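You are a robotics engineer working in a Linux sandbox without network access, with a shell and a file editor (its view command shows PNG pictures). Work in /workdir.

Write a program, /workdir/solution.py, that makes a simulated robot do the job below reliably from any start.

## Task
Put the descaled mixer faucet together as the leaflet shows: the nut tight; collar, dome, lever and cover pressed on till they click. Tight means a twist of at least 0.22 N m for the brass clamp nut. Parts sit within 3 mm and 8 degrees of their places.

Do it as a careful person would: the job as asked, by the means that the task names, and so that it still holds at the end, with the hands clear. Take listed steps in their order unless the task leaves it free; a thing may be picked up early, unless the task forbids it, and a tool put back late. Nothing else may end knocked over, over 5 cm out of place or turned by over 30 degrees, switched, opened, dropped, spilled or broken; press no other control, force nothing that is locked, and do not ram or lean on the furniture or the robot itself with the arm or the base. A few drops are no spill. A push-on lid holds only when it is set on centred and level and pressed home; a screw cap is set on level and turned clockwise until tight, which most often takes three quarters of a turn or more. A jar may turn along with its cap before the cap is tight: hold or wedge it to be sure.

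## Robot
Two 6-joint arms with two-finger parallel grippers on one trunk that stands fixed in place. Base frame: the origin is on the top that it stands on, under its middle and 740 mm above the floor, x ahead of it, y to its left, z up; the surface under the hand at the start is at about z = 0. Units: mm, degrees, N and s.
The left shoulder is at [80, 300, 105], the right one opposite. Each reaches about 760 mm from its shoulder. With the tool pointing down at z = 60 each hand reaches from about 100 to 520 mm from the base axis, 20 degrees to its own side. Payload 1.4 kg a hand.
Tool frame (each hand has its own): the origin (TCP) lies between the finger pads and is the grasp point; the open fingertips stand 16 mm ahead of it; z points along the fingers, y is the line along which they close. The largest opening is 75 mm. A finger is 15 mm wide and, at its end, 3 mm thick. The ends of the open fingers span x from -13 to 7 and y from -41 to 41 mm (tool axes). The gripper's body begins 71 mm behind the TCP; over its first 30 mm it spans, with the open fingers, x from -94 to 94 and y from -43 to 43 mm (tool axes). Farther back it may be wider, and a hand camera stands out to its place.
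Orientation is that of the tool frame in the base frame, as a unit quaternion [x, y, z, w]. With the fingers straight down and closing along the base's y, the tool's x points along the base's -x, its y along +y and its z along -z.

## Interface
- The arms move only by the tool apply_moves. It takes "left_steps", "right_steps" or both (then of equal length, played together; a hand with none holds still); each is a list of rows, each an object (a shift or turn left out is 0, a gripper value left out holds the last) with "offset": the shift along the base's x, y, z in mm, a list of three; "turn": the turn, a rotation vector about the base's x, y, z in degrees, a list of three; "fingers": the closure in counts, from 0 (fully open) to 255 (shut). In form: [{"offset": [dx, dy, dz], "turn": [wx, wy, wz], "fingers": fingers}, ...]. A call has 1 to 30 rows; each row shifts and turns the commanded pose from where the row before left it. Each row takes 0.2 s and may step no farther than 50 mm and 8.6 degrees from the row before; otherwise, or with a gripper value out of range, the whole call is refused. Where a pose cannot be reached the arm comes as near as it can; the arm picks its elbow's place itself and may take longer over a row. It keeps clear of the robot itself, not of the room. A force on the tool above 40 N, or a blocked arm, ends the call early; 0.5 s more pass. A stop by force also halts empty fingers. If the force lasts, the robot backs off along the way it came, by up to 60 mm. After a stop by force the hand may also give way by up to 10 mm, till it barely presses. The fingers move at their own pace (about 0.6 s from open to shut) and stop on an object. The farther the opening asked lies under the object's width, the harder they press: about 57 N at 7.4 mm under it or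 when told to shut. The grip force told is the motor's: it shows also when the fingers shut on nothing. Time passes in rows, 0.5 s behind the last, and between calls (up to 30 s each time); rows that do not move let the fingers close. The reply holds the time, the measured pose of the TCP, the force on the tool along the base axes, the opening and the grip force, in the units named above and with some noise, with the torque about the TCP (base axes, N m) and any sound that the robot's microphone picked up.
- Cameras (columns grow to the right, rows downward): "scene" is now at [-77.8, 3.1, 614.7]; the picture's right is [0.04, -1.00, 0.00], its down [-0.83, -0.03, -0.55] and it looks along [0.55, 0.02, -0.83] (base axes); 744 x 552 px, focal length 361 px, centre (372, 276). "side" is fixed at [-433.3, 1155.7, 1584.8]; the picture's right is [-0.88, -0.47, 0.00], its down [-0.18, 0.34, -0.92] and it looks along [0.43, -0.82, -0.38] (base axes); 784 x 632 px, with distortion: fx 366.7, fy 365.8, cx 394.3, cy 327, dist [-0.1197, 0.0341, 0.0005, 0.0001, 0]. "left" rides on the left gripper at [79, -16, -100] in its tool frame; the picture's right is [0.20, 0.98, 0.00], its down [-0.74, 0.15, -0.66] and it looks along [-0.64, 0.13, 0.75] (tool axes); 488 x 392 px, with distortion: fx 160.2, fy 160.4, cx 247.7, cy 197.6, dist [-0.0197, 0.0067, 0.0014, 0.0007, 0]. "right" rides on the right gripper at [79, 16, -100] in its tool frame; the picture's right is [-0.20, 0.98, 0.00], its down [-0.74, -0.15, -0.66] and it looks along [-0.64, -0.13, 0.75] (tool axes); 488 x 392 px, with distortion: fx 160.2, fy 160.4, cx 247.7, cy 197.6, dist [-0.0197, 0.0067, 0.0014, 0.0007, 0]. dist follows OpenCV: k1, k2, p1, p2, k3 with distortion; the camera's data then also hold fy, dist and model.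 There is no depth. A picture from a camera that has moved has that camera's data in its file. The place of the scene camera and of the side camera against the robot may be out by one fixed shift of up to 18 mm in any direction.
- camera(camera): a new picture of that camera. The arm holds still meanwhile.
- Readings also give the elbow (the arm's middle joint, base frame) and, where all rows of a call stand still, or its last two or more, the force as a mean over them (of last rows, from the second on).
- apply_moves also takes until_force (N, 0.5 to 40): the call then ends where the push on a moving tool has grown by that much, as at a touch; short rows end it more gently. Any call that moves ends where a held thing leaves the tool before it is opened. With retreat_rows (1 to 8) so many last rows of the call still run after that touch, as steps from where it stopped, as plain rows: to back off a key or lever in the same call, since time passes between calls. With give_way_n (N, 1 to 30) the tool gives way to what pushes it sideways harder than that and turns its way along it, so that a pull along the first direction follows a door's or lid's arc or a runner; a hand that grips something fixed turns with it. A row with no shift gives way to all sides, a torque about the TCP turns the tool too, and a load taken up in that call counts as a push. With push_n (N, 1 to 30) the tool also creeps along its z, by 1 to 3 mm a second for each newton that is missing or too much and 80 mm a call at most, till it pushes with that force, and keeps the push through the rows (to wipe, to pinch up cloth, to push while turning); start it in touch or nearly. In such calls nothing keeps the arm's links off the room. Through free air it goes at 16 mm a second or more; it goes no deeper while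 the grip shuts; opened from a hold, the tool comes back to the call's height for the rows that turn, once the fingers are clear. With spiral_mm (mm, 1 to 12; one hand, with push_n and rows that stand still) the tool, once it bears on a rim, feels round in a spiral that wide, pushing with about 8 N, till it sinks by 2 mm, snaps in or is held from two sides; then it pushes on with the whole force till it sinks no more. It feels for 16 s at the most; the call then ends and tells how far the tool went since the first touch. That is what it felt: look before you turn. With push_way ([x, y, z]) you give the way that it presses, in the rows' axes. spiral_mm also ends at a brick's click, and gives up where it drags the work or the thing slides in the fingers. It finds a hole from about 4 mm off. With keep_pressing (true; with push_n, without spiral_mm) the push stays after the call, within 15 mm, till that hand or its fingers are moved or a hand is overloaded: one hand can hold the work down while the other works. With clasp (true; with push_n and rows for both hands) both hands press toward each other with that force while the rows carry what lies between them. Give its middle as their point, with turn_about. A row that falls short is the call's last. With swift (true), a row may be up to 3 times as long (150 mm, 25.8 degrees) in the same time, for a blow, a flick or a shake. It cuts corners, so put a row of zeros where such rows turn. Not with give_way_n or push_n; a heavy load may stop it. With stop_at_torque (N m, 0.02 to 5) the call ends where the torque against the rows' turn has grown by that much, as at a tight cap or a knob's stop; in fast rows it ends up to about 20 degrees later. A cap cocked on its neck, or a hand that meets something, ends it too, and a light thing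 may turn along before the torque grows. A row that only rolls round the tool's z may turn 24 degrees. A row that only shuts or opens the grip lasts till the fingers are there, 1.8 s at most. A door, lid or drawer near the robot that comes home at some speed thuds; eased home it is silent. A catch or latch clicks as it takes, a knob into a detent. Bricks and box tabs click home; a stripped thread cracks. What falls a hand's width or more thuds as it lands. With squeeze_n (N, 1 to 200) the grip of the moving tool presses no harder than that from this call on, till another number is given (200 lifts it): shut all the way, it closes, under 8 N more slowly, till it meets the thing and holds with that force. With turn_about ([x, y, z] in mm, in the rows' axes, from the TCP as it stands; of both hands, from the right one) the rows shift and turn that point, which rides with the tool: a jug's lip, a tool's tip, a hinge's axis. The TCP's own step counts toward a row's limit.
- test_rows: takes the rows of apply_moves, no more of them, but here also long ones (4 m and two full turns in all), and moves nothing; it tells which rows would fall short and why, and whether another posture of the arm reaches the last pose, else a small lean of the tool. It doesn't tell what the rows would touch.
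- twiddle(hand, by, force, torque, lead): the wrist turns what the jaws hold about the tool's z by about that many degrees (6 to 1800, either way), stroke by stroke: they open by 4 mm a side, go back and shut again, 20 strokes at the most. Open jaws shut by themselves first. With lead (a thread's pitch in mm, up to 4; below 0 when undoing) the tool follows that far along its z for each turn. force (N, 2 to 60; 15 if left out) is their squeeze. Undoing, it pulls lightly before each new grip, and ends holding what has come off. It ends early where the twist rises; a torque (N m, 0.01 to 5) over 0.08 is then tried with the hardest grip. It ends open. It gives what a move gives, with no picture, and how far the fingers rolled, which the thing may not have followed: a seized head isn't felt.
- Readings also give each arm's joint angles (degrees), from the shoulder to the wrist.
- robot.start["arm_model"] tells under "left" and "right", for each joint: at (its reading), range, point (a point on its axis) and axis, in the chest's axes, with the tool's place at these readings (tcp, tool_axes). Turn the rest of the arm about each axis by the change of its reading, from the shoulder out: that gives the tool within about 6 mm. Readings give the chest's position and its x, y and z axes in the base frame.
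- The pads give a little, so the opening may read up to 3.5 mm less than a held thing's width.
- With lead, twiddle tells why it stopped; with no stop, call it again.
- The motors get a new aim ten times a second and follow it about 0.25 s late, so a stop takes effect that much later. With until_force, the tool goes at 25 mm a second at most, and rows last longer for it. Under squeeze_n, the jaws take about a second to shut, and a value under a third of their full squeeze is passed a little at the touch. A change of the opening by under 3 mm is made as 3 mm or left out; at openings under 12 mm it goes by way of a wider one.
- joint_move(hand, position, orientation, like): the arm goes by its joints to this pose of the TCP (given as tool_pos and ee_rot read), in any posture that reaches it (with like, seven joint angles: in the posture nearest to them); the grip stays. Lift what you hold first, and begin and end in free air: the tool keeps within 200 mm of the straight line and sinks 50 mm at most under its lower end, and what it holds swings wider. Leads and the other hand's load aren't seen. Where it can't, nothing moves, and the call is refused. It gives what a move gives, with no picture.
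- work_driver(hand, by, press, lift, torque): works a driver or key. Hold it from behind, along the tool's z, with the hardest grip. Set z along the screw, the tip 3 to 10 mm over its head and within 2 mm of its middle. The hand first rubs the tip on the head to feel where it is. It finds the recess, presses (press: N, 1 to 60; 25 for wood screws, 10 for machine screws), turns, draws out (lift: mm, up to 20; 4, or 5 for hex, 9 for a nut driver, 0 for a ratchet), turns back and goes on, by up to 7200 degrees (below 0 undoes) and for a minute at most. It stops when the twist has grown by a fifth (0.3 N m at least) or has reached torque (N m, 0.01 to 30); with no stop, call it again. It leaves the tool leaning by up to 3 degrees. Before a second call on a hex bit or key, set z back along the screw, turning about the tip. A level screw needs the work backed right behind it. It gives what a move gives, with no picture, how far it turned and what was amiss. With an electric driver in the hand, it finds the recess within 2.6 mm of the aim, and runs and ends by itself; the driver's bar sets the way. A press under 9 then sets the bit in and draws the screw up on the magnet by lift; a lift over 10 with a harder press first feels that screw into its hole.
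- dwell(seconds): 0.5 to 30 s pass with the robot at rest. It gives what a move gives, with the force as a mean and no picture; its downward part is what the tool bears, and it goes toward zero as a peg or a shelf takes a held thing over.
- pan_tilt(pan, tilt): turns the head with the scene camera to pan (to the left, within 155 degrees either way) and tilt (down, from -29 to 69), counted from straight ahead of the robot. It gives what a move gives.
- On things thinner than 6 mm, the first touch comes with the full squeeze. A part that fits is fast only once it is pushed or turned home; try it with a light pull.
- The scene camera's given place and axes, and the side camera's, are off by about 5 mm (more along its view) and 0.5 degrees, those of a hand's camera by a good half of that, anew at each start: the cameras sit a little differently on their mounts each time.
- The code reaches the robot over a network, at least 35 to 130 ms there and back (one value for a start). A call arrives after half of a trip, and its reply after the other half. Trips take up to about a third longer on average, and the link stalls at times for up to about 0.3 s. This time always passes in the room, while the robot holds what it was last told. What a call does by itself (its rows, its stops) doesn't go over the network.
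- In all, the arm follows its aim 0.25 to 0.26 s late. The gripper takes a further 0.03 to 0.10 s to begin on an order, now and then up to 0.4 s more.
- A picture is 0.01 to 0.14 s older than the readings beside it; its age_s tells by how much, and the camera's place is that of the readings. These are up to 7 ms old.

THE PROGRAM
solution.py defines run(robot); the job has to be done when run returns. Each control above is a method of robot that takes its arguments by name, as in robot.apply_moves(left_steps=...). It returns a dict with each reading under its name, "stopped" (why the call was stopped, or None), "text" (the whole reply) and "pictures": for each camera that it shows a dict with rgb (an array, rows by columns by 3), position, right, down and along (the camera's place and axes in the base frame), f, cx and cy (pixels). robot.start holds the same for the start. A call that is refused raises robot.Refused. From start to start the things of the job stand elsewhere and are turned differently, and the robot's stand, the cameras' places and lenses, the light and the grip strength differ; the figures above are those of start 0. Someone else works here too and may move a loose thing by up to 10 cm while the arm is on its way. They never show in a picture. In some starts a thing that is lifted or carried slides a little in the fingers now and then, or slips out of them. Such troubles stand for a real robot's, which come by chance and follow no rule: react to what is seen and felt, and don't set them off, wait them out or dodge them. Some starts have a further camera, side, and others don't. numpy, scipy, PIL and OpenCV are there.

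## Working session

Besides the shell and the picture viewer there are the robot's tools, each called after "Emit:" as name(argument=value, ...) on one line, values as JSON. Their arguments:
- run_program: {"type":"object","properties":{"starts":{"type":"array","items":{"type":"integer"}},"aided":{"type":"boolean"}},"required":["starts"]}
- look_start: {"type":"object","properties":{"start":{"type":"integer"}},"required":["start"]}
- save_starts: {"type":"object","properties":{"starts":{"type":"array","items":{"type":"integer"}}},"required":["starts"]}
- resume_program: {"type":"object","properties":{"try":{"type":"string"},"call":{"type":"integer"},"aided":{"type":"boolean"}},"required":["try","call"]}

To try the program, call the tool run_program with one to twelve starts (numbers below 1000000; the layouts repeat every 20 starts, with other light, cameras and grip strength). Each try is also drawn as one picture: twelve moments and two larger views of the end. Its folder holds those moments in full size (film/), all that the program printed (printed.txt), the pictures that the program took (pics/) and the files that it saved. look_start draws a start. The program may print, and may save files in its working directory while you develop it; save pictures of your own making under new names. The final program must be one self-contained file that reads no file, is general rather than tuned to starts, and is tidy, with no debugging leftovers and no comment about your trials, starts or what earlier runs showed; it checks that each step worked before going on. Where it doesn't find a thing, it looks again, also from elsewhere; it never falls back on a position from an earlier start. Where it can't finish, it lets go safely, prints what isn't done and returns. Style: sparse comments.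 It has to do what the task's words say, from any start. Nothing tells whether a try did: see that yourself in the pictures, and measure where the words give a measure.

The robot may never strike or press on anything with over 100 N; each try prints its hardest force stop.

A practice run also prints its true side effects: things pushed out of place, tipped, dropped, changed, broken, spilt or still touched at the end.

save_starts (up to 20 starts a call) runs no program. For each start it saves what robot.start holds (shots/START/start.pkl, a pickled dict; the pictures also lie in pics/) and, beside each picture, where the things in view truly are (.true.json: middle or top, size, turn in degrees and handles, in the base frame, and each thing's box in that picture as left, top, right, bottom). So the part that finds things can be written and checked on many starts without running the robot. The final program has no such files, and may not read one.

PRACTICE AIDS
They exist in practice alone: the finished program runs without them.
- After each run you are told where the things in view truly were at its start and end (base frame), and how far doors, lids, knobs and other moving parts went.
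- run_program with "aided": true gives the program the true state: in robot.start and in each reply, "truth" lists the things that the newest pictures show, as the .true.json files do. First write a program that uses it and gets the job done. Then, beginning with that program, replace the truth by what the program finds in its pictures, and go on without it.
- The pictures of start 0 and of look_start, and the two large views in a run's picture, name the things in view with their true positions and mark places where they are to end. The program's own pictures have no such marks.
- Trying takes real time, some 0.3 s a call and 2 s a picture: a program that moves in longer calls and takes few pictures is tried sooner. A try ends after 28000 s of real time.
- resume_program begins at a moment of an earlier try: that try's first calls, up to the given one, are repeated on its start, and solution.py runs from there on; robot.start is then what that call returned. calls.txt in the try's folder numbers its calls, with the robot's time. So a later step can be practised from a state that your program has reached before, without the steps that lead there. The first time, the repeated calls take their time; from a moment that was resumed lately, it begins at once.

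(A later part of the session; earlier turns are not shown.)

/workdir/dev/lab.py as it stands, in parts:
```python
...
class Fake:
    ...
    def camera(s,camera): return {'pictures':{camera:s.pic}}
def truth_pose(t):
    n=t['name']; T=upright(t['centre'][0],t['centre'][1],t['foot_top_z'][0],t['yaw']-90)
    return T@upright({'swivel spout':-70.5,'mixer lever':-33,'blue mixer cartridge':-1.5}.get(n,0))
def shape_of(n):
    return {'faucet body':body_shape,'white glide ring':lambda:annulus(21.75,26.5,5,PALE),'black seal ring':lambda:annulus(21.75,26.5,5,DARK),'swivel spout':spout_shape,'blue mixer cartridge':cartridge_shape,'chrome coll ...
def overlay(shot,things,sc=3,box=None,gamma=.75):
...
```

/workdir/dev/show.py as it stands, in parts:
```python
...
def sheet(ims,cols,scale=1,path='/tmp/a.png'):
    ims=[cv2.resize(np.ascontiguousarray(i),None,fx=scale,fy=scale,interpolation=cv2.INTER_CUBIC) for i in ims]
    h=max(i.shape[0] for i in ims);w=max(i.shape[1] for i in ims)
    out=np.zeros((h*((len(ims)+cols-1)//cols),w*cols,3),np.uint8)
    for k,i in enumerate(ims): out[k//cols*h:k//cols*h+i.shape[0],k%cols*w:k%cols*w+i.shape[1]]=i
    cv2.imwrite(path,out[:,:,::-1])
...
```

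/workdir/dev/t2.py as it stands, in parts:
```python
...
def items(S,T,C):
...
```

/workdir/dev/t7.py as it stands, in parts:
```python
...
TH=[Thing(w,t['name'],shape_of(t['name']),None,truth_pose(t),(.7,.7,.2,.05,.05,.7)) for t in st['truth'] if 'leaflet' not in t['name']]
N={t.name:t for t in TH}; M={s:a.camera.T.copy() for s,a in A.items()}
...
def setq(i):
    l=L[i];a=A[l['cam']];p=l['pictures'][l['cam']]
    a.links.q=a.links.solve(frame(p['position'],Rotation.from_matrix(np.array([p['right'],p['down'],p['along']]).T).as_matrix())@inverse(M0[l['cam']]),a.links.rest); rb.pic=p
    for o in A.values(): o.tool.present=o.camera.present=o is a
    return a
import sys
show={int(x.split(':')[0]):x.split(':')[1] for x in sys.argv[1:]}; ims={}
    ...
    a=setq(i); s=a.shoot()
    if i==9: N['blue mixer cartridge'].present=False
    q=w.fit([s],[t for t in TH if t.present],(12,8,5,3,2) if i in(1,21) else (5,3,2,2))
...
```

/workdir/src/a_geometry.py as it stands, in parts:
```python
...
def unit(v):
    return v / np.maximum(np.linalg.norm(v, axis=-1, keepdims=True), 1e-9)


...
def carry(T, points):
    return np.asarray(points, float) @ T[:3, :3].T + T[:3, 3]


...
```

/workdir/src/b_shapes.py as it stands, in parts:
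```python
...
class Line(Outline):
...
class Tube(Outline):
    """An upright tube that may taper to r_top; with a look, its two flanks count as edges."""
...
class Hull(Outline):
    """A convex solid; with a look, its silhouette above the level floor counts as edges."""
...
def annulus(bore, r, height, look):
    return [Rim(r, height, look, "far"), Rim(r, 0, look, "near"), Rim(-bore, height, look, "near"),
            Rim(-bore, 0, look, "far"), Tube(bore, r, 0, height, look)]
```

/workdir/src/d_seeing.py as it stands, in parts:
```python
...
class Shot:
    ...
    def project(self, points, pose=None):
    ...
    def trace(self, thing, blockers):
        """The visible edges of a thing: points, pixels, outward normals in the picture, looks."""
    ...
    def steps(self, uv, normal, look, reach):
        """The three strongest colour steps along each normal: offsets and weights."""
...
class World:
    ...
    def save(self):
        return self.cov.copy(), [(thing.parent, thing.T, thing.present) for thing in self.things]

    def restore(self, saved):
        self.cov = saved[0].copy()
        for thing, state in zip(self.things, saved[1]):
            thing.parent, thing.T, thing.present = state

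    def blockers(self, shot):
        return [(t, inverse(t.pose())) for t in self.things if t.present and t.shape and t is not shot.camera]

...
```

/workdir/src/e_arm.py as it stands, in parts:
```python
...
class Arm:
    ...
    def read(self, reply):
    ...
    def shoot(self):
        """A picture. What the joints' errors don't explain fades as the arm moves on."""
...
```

View /tmp/a.png

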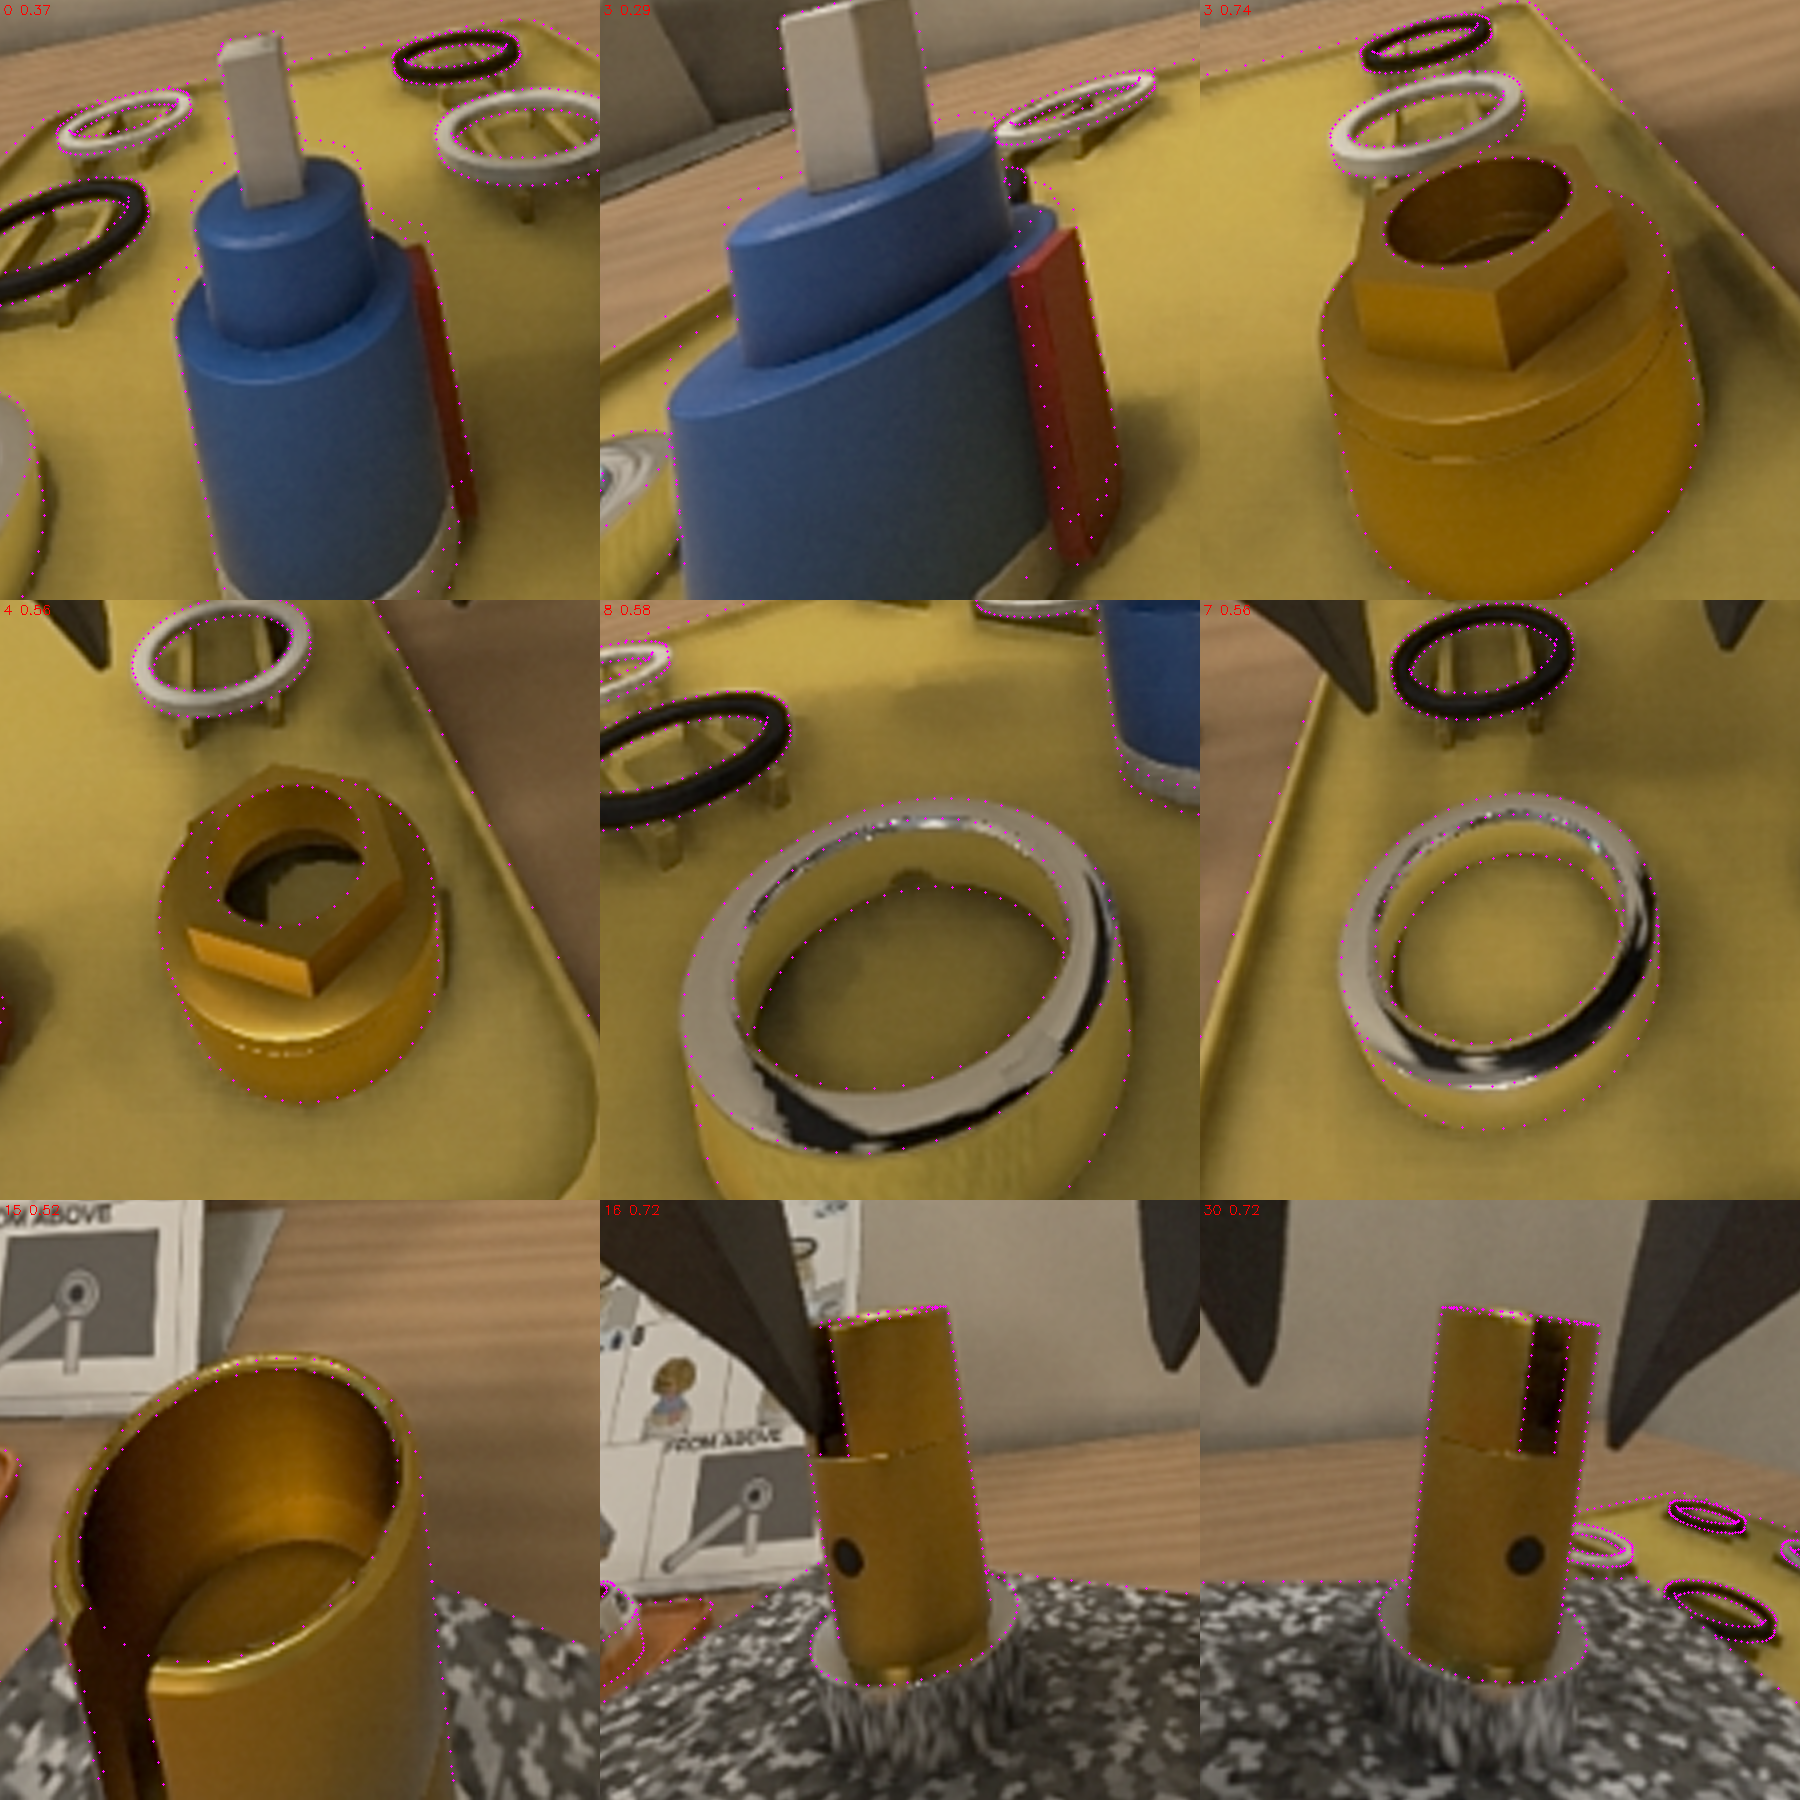

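```bash
cd /workdir/dev; python t7.py 19:lever 17:lever 20:cover 23:dome 25:dome 29:spout 27:spout 28:spout 26:spout >/dev/null
```

```text
(no output)
```

View /tmp/a.png

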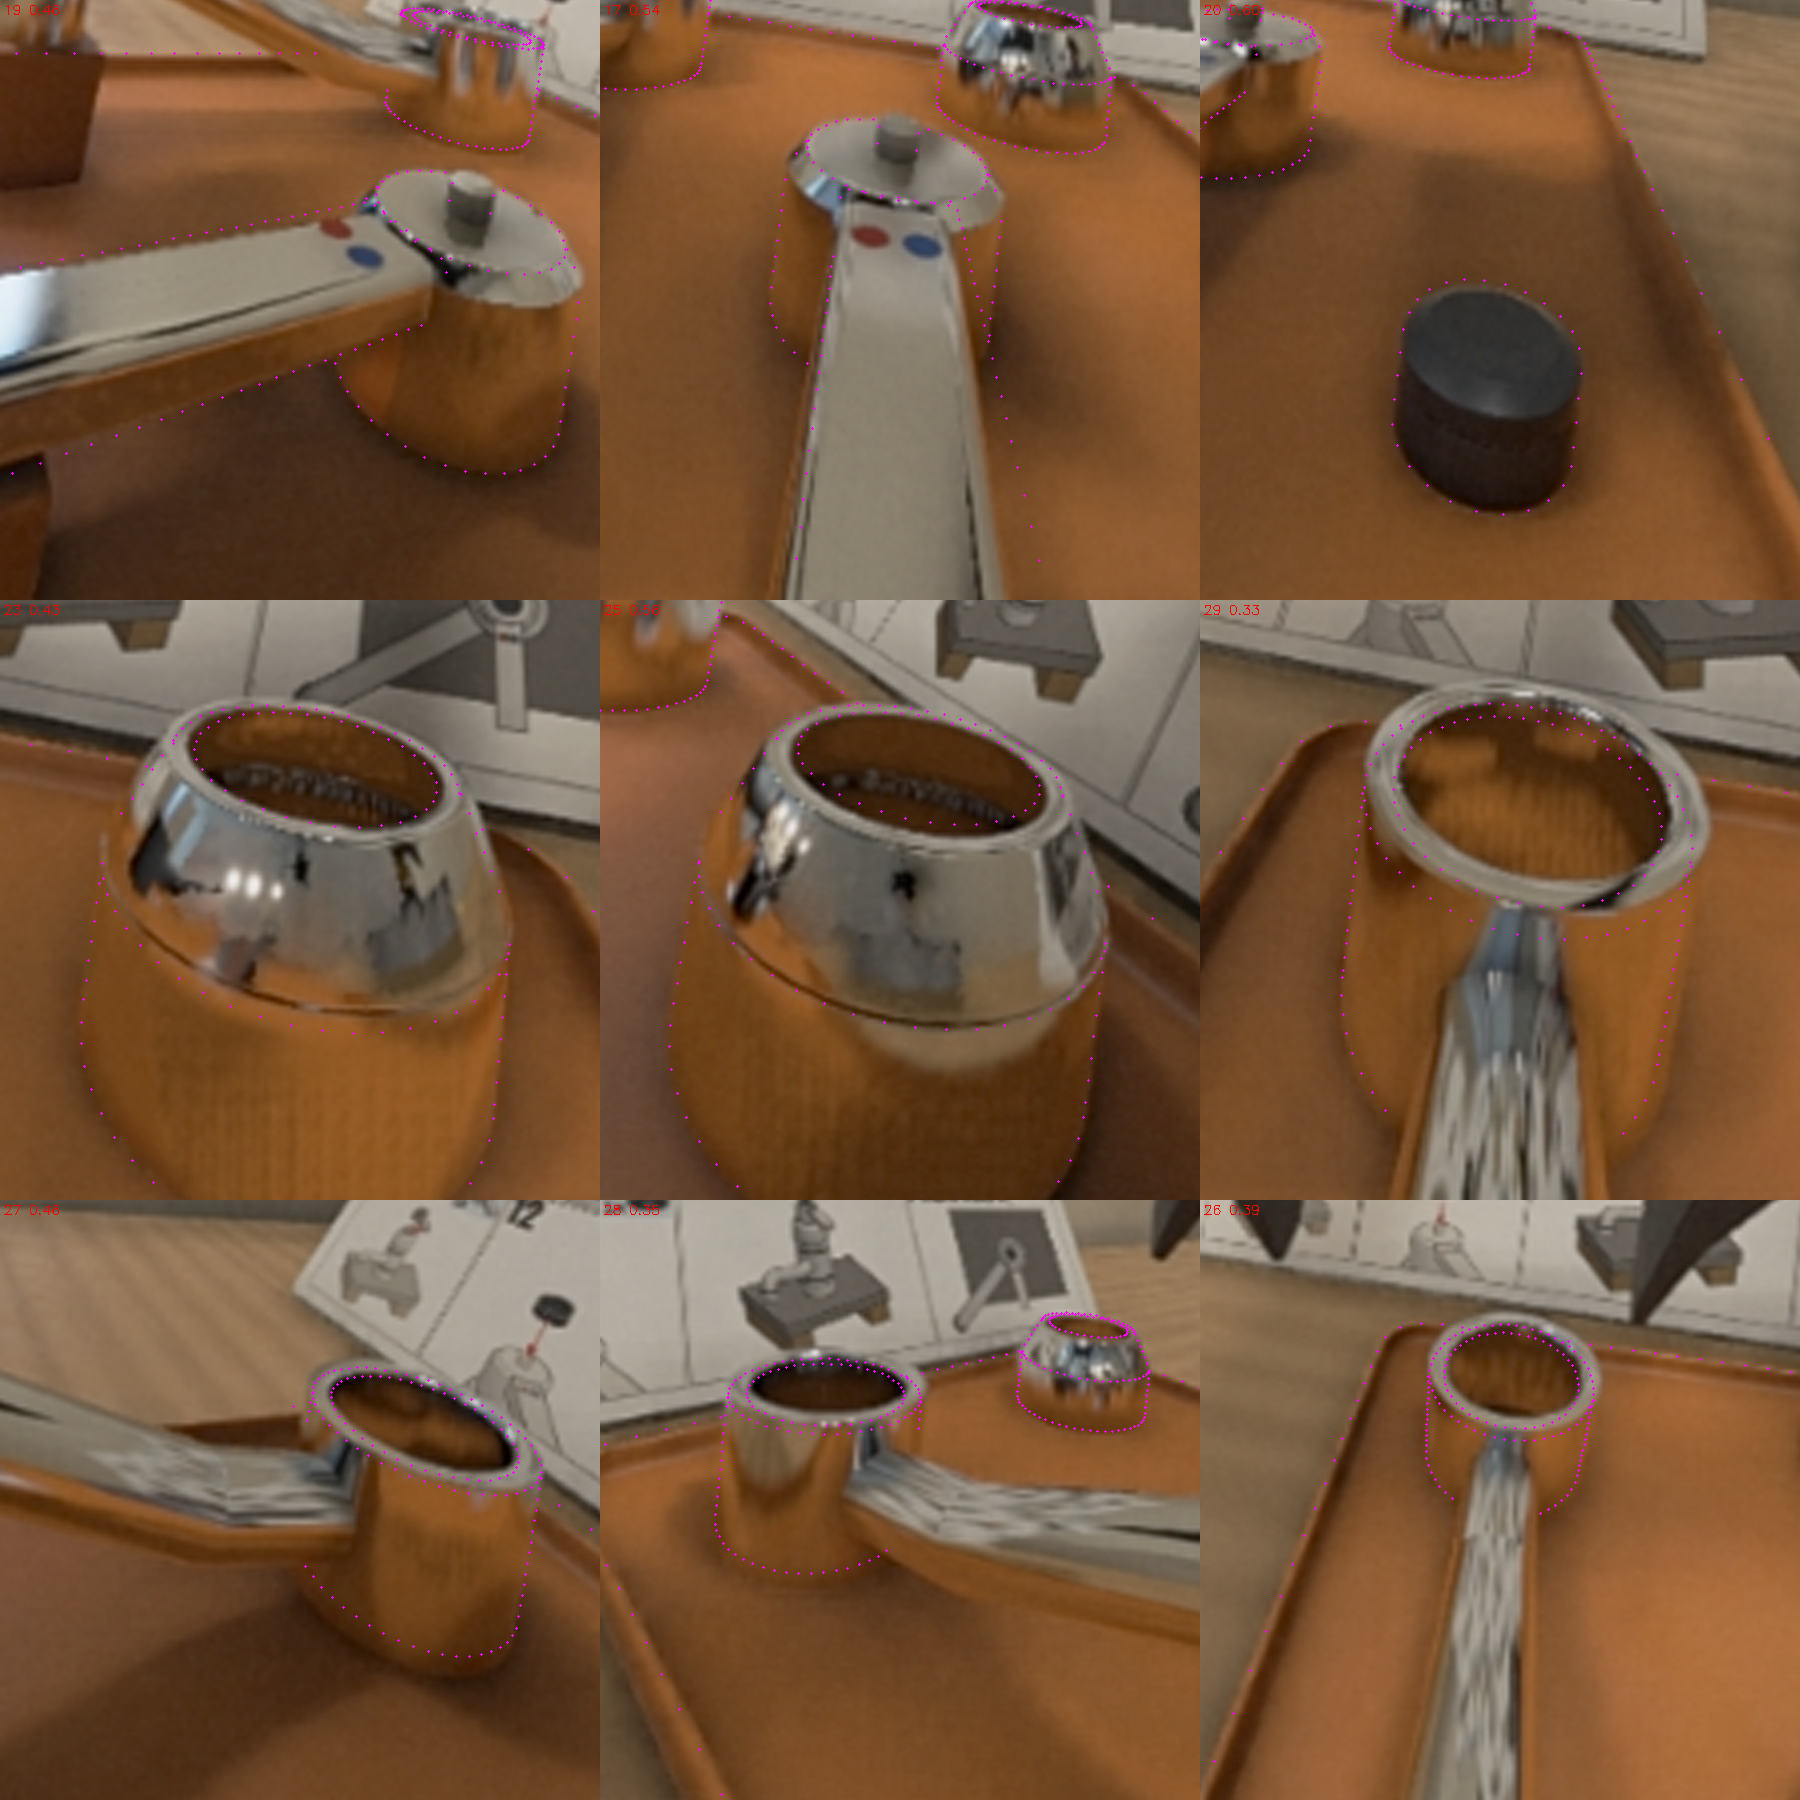

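```bash
cd /workdir/dev; cat > t8.py <<'E'
import sys; sys.argv=sys.argv[:1]
src=open('t7.py').read(); exec(src[:src.index('import sys')])
def pipe(st,r,look):
    a=np.linspace(0,2*np.pi,12,endpoint=False); out=[]
    for (x0,z0),(x1,z1) in zip(st,st[1:]):
        d=unit(np.array([x1-x0,0,z1-z0])); n=np.array([-d[2],0,d[0]]); ring=r*(np.cos(a)[:,None]*n+np.sin(a)[:,None]*[0,1,0])
        out.append(Hull(np.vstack([ring+[x0,0,z0],ring+[x1,0,z1]]),look,4))
    return out
MOD={
'blue mixer cartridge':(dict(r=17.3,f=5,h=38,rn=12,hn=50,s=4.5,top=73,rw=3.5,r0=6,r1=38,rx=20.4),lambda p:[Tube(0,p['r'],0,p['f']),Tube(0,p['r'],p['f'],p['h'],BLUE),Rim(p['r'],p['f'],BLUE,'near'),Rim(p['r'],0,PALE,'near'),Rim(p['r']-.2,p['h']-.2,BLUE,'far'),Tube(0,p['rn'],p['h'],p['hn'],BLUE),Rim(p['rn']-.2,p['hn']-.2,BLUE,'far'),Hull(box(-p['s'],p['s'],-p['s'],p['s'],p['hn'],p['top']),(-.2,0,.7),floor=p['hn']+1),Hull(box(17,p['rx'],-p['rw'],p['rw'],p['r0'],p['r1']),RED)]),
'brass clamp nut':(dict(r=24,h=19,b=13.5,top=28),lambda p:[Tube(p['b'],p['r'],0,p['h'],BRONZE),Rim(p['r'],0,BRONZE,'near'),Rim(p['r']-.2,p['h'],BRONZE,'far'),Tube(p['b'],17,p['h'],p['top']),Rim(-p['b'],p['top'],ANY)]),
'chrome collar':(dict(r=27.3,b=21.7,h=11.8,b0=21.5),lambda p:[Tube(21.5,27.5,0,12,ANY),Rim(p['r'],p['h'],GREY),Rim(-p['b'],p['h'],GREY),Rim(27.5,0,ANY,'near'),Rim(-p['b0'],0,ANY,'far')]),
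'chrome dome':(dict(r=27.5,h=21,rt=20,b=17.5,top=34,r2=27.5),lambda p:[Tube(18,p['r'],0,p['h'],ANY),Tube(p['b'],p['r2'],p['h'],p['top'],ANY,p['rt']),Rim(p['rt'],p['top'],ANY,'far'),Rim(-p['b'],p['top'],GREY),Rim(p['r'],p['h'],ANY,'near'),Rim(p['r'],0,ANY,'near')]),
'swivel spout':(dict(r=26.3,b=21.7,h=37.5,pr=10,x1=45,z0=20,x2=125,z2=56),lambda p:[Tube(21.5,26.5,0,p['h'],ANY),Rim(p['r'],p['h'],GREY),Rim(-p['b'],p['h'],GREY),Rim(26.5,0,ANY,'near')]+pipe([(26,p['z0']),(p['x1'],p['z0']),(p['x2'],p['z2'])],p['pr'],ANY)),
'mixer lever':(dict(h=22,rt=16,top=26,pr=3.3,w=8,z0=19,z1=25.5,x1=85,dx=25,dy=3.5,dr=2.5),lambda p:[Tube(0,19,0,p['h'],ANY),Tube(0,19,p['h'],p['top'],ANY,p['rt']),Rim(p['rt'],p['top'],ANY),Rim(19,0,ANY,'near'),Rim(19,p['h'],GREY,'near'),Tube(0,p['pr'],p['top'],32,DARK),Hull(box(15,p['x1'],-p['w'],p['w'],p['z0'],p['z1']),ANY),Rim(p['dr'],p['z1']+.1,RED,at=(p['dx'],-p['dy'])),Rim(p['dr'],p['z1']+.1,BLUE,at=(p['dx'],p['dy']))]),
'grey screw cover':(dict(r=11,h=10,rt=10.7),lambda p:[Tube(0,p['r'],0,p['h'],DARK),Rim(p['rt'],p['h'],DARK,'far'),Rim(p['r'],0,DARK,'near')]),
'black seal ring':(dict(b=21.75,r=26.5,h=5),lambda p:annulus(p['b'],p['r'],p['h'],DARK)),
'white glide ring':(dict(b=21.75,r=26.5,h=5),lambda p:annulus(p['b'],p['r'],p['h'],PALE)),
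'faucet body':(dict(sw=4.5,r=20.5,rt=20.3,top=158.7,b=18,zb=158.8,fr=27.9,fz=76.2,hz=99,hr=4.5,slab=52.2),lambda p:[Line((20,s*p['sw'],127),(20,s*p['sw'],157),(0,-s,0),(.6,.4,0)) for s in(1,-1)]+[Hull(box(-70,70,-100,100,35,p['slab']),GREY,7,floor=40),Tube(0,p['fr'],52,p['fz']),Rim(p['fr'],p['fz'],ANY),Tube(0,p['r'],p['fz'],125,BRASS),Tube(p['b'],p['r'],125,158,BRASS),Rim(p['rt'],p['top'],BRASS,'far'),Rim(-p['b'],p['zb'],ANY)]),
}
def apply(n):
    for t in TH:
        if t.name==n: t.shape=MOD[n][1](MOD[n][0])
for n in MOD: apply(n)
sv=w.save()
class Still:
    def __init__(s,T): s.T=T
    def pose(s): return s.T
for rnd in range(2):
    w.restore(sv); SH=[]
    for i in [1,4,7,0,2,3,5,6,8,9,10,11,12,13,14,15,16,21,18,26,17,19,20,22,23,24,25,27,28,29,30]:
        a=setq(i); s=a.shoot()
        if i==9: N['blue mixer cartridge'].present=False
        q=w.fit([s],[t for t in TH if t.present],(12,8,5,3,2) if i in(1,21) else (5,3,2,2))
        B=w.blockers(s); s.camera=Still(s.camera.pose()); s.i=i; SH.append((s,B,{t:t.T for t in TH}))
    for n,(p,f) in MOD.items():
        ts=[t for t in TH if t.name==n]
        use=[(s,B,Ts,t) for s,B,Ts in SH for t in ts if any(b[0] is t for b in B) and np.linalg.norm(s.camera.T[:3,3]-carry(t.T,[0,0,100*(n=='faucet body')]))<210]
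        def score():
            apply(n); tot=0;cnt=0
            for s,B,Ts,t in use:
                t.T=Ts[t]; P,uv,nn,lk=s.trace(t,[b for b in B if b[0] is t or b[0].name=='tool'])
                if len(P)>5: off,wt=s.steps(uv,nn,lk,2); tot+=(wt*np.exp(-.5*(off/.7)**2)).max(1).sum(); cnt+=len(P)
            return tot/cnt
        best=score()
        for d in([1.5,.6,.25] if rnd==0 else [.5,.2]):
            for k in p:
                for sg in(1,-1):
                    for _ in range(5):
                        p[k]+=sg*d; sc=score()
                        if sc>best+1e-4: best=sc
                        else: p[k]-=sg*d; break
        apply(n); print(n,len(use),round(best,2),{k:round(v,1) for k,v in p.items()},flush=True)
ims=[]
for i,key in[(3,'cart'),(19,'lever'),(27,'spout'),(28,'spout'),(26,'spout'),(25,'dome')]:
    s,B,Ts=[x for x in SH if x[0].i==i][0]; t=[t for t in TH if key in t.name][0]; t.T=Ts[t]
    c=s.project(carry(t.T,[{'spout':80,'lever':35}.get(key,0),0,35])); sc=3 if key=='spout' else 4; W=600//sc
    im=cv2.resize((255*(s.rgb/255.)**.75).astype(np.uint8),None,fx=sc,fy=sc,interpolation=cv2.INTER_CUBIC)
    for u in (s.trace(t,B)[1]+.5)*sc-.5: cv2.circle(im,(int(round(u[0])),int(round(u[1]))),1,(255,0,255),-1)
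    x,y=[int(np.clip(k*sc-300,0,m-600)) for k,m in zip(c,im.shape[1::-1])]; ims.append(im[y:y+600,x:x+600][::-1,::-1])
sheet(ims,3)
E
export OMP_NUM_THREADS=1 OPENBLAS_NUM_THREADS=1; time python t8.py
```

```text
True
True
blue mixer cartridge 9 0.57 {'r': 17.3, 'f': 7.7, 'h': 36.9, 'rn': 12.3, 'hn': 50.2, 's': 4.2, 'top': 72.7, 'rw': 4.4, 'r0': 1.4, 'r1': 35.9, 'rx': 20.4}
brass clamp nut 10 0.68 {'r': 24.0, 'h': 19.4, 'b': 13.2, 'top': 28.0}
chrome collar 11 0.53 {'r': 27.7, 'b': 21.1, 'h': 12.1, 'b0': 23.0}
chrome dome 5 0.57 {'r': 27.5, 'h': 21.0, 'rt': 21.5, 'b': 17.9, 'top': 34.0, 'r2': 28.1}
swivel spout 4 0.42 {'r': 26.7, 'b': 21.1, 'h': 37.5, 'pr': 11.5, 'x1': 44.8, 'z0': 20.2, 'x2': 127.0, 'z2': 56.0}
mixer lever 12 0.57 {'h': 23.2, 'rt': 16.0, 'top': 26.2, 'pr': 4.2, 'w': 8.0, 'z0': 17.5, 'z1': 25.5, 'x1': 85.0, 'dx': 25.9, 'dy': 3.5, 'dr': 2.5}
grey screw cover 12 0.81 {'r': 10.8, 'h': 9.7, 'rt': 10.7}
black seal ring 8 0.84 {'b': 22.1, 'r': 26.5, 'h': 5.0}
white glide ring 6 0.59 {'b': 22.1, 'r': 26.5, 'h': 5.0}
faucet body 12 0.7 {'sw': 5.1, 'r': 20.5, 'rt': 19.7, 'top': 155.7, 'b': 18.0, 'zb': 159.1, 'fr': 27.9, 'fz': 75.3, 'hz': 99.0, 'hr': 4.5, 'slab': 52.2}
blue mixer cartridge 9 0.6 {'r': 17.3, 'f': 7.7, 'h': 36.9, 'rn': 12.3, 'hn': 50.2, 's': 4.2, 'top': 72.7, 'rw': 4.4, 'r0': 1.9, 'r1': 36.1, 'rx': 20.4}
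brass clamp nut 10 0.7 {'r': 24.0, 'h': 19.4, 'b': 13.2, 'top': 28.2}
chrome collar 11 0.54 {'r': 27.9, 'b': 20.6, 'h': 12.1, 'b0': 23.0}
chrome dome 5 0.59 {'r': 27.5, 'h': 21.0, 'rt': 21.5, 'b': 18.1, 'top': 34.0, 'r2': 28.3}
swivel spout 4 0.44 {'r': 26.7, 'b': 21.1, 'h': 37.5, 'pr': 11.0, 'x1': 44.8, 'z0': 20.2, 'x2': 127.0, 'z2': 55.8}
mixer lever 12 0.62 {'h': 23.4, 'rt': 16.0, 'top': 26.2, 'pr': 4.0, 'w': 7.8, 'z0': 17.3, 'z1': 25.5, 'x1': 85.0, 'dx': 25.9, 'dy': 3.7, 'dr': 2.5}
grey screw cover 12 0.81 {'r': 10.8, 'h': 9.7, 'rt': 10.9}
black seal ring 8 0.85 {'b': 22.1, 'r': 26.7, 'h': 4.8}
white glide ring 6 0.59 {'b': 22.3, 'r': 26.5, 'h': 5.0}
faucet body 12 0.71 {'sw': 5.1, 'r': 20.5, 'rt': 19.7, 'top': 155.7, 'b': 18.0, 'zb': 159.1, 'fr': 27.9, 'fz': 75.3, 'hz': 99.0, 'hr': 4.5, 'slab': 52.2}
real	0m18.850s
user	0m18.624s
sys	0m0.164s
```

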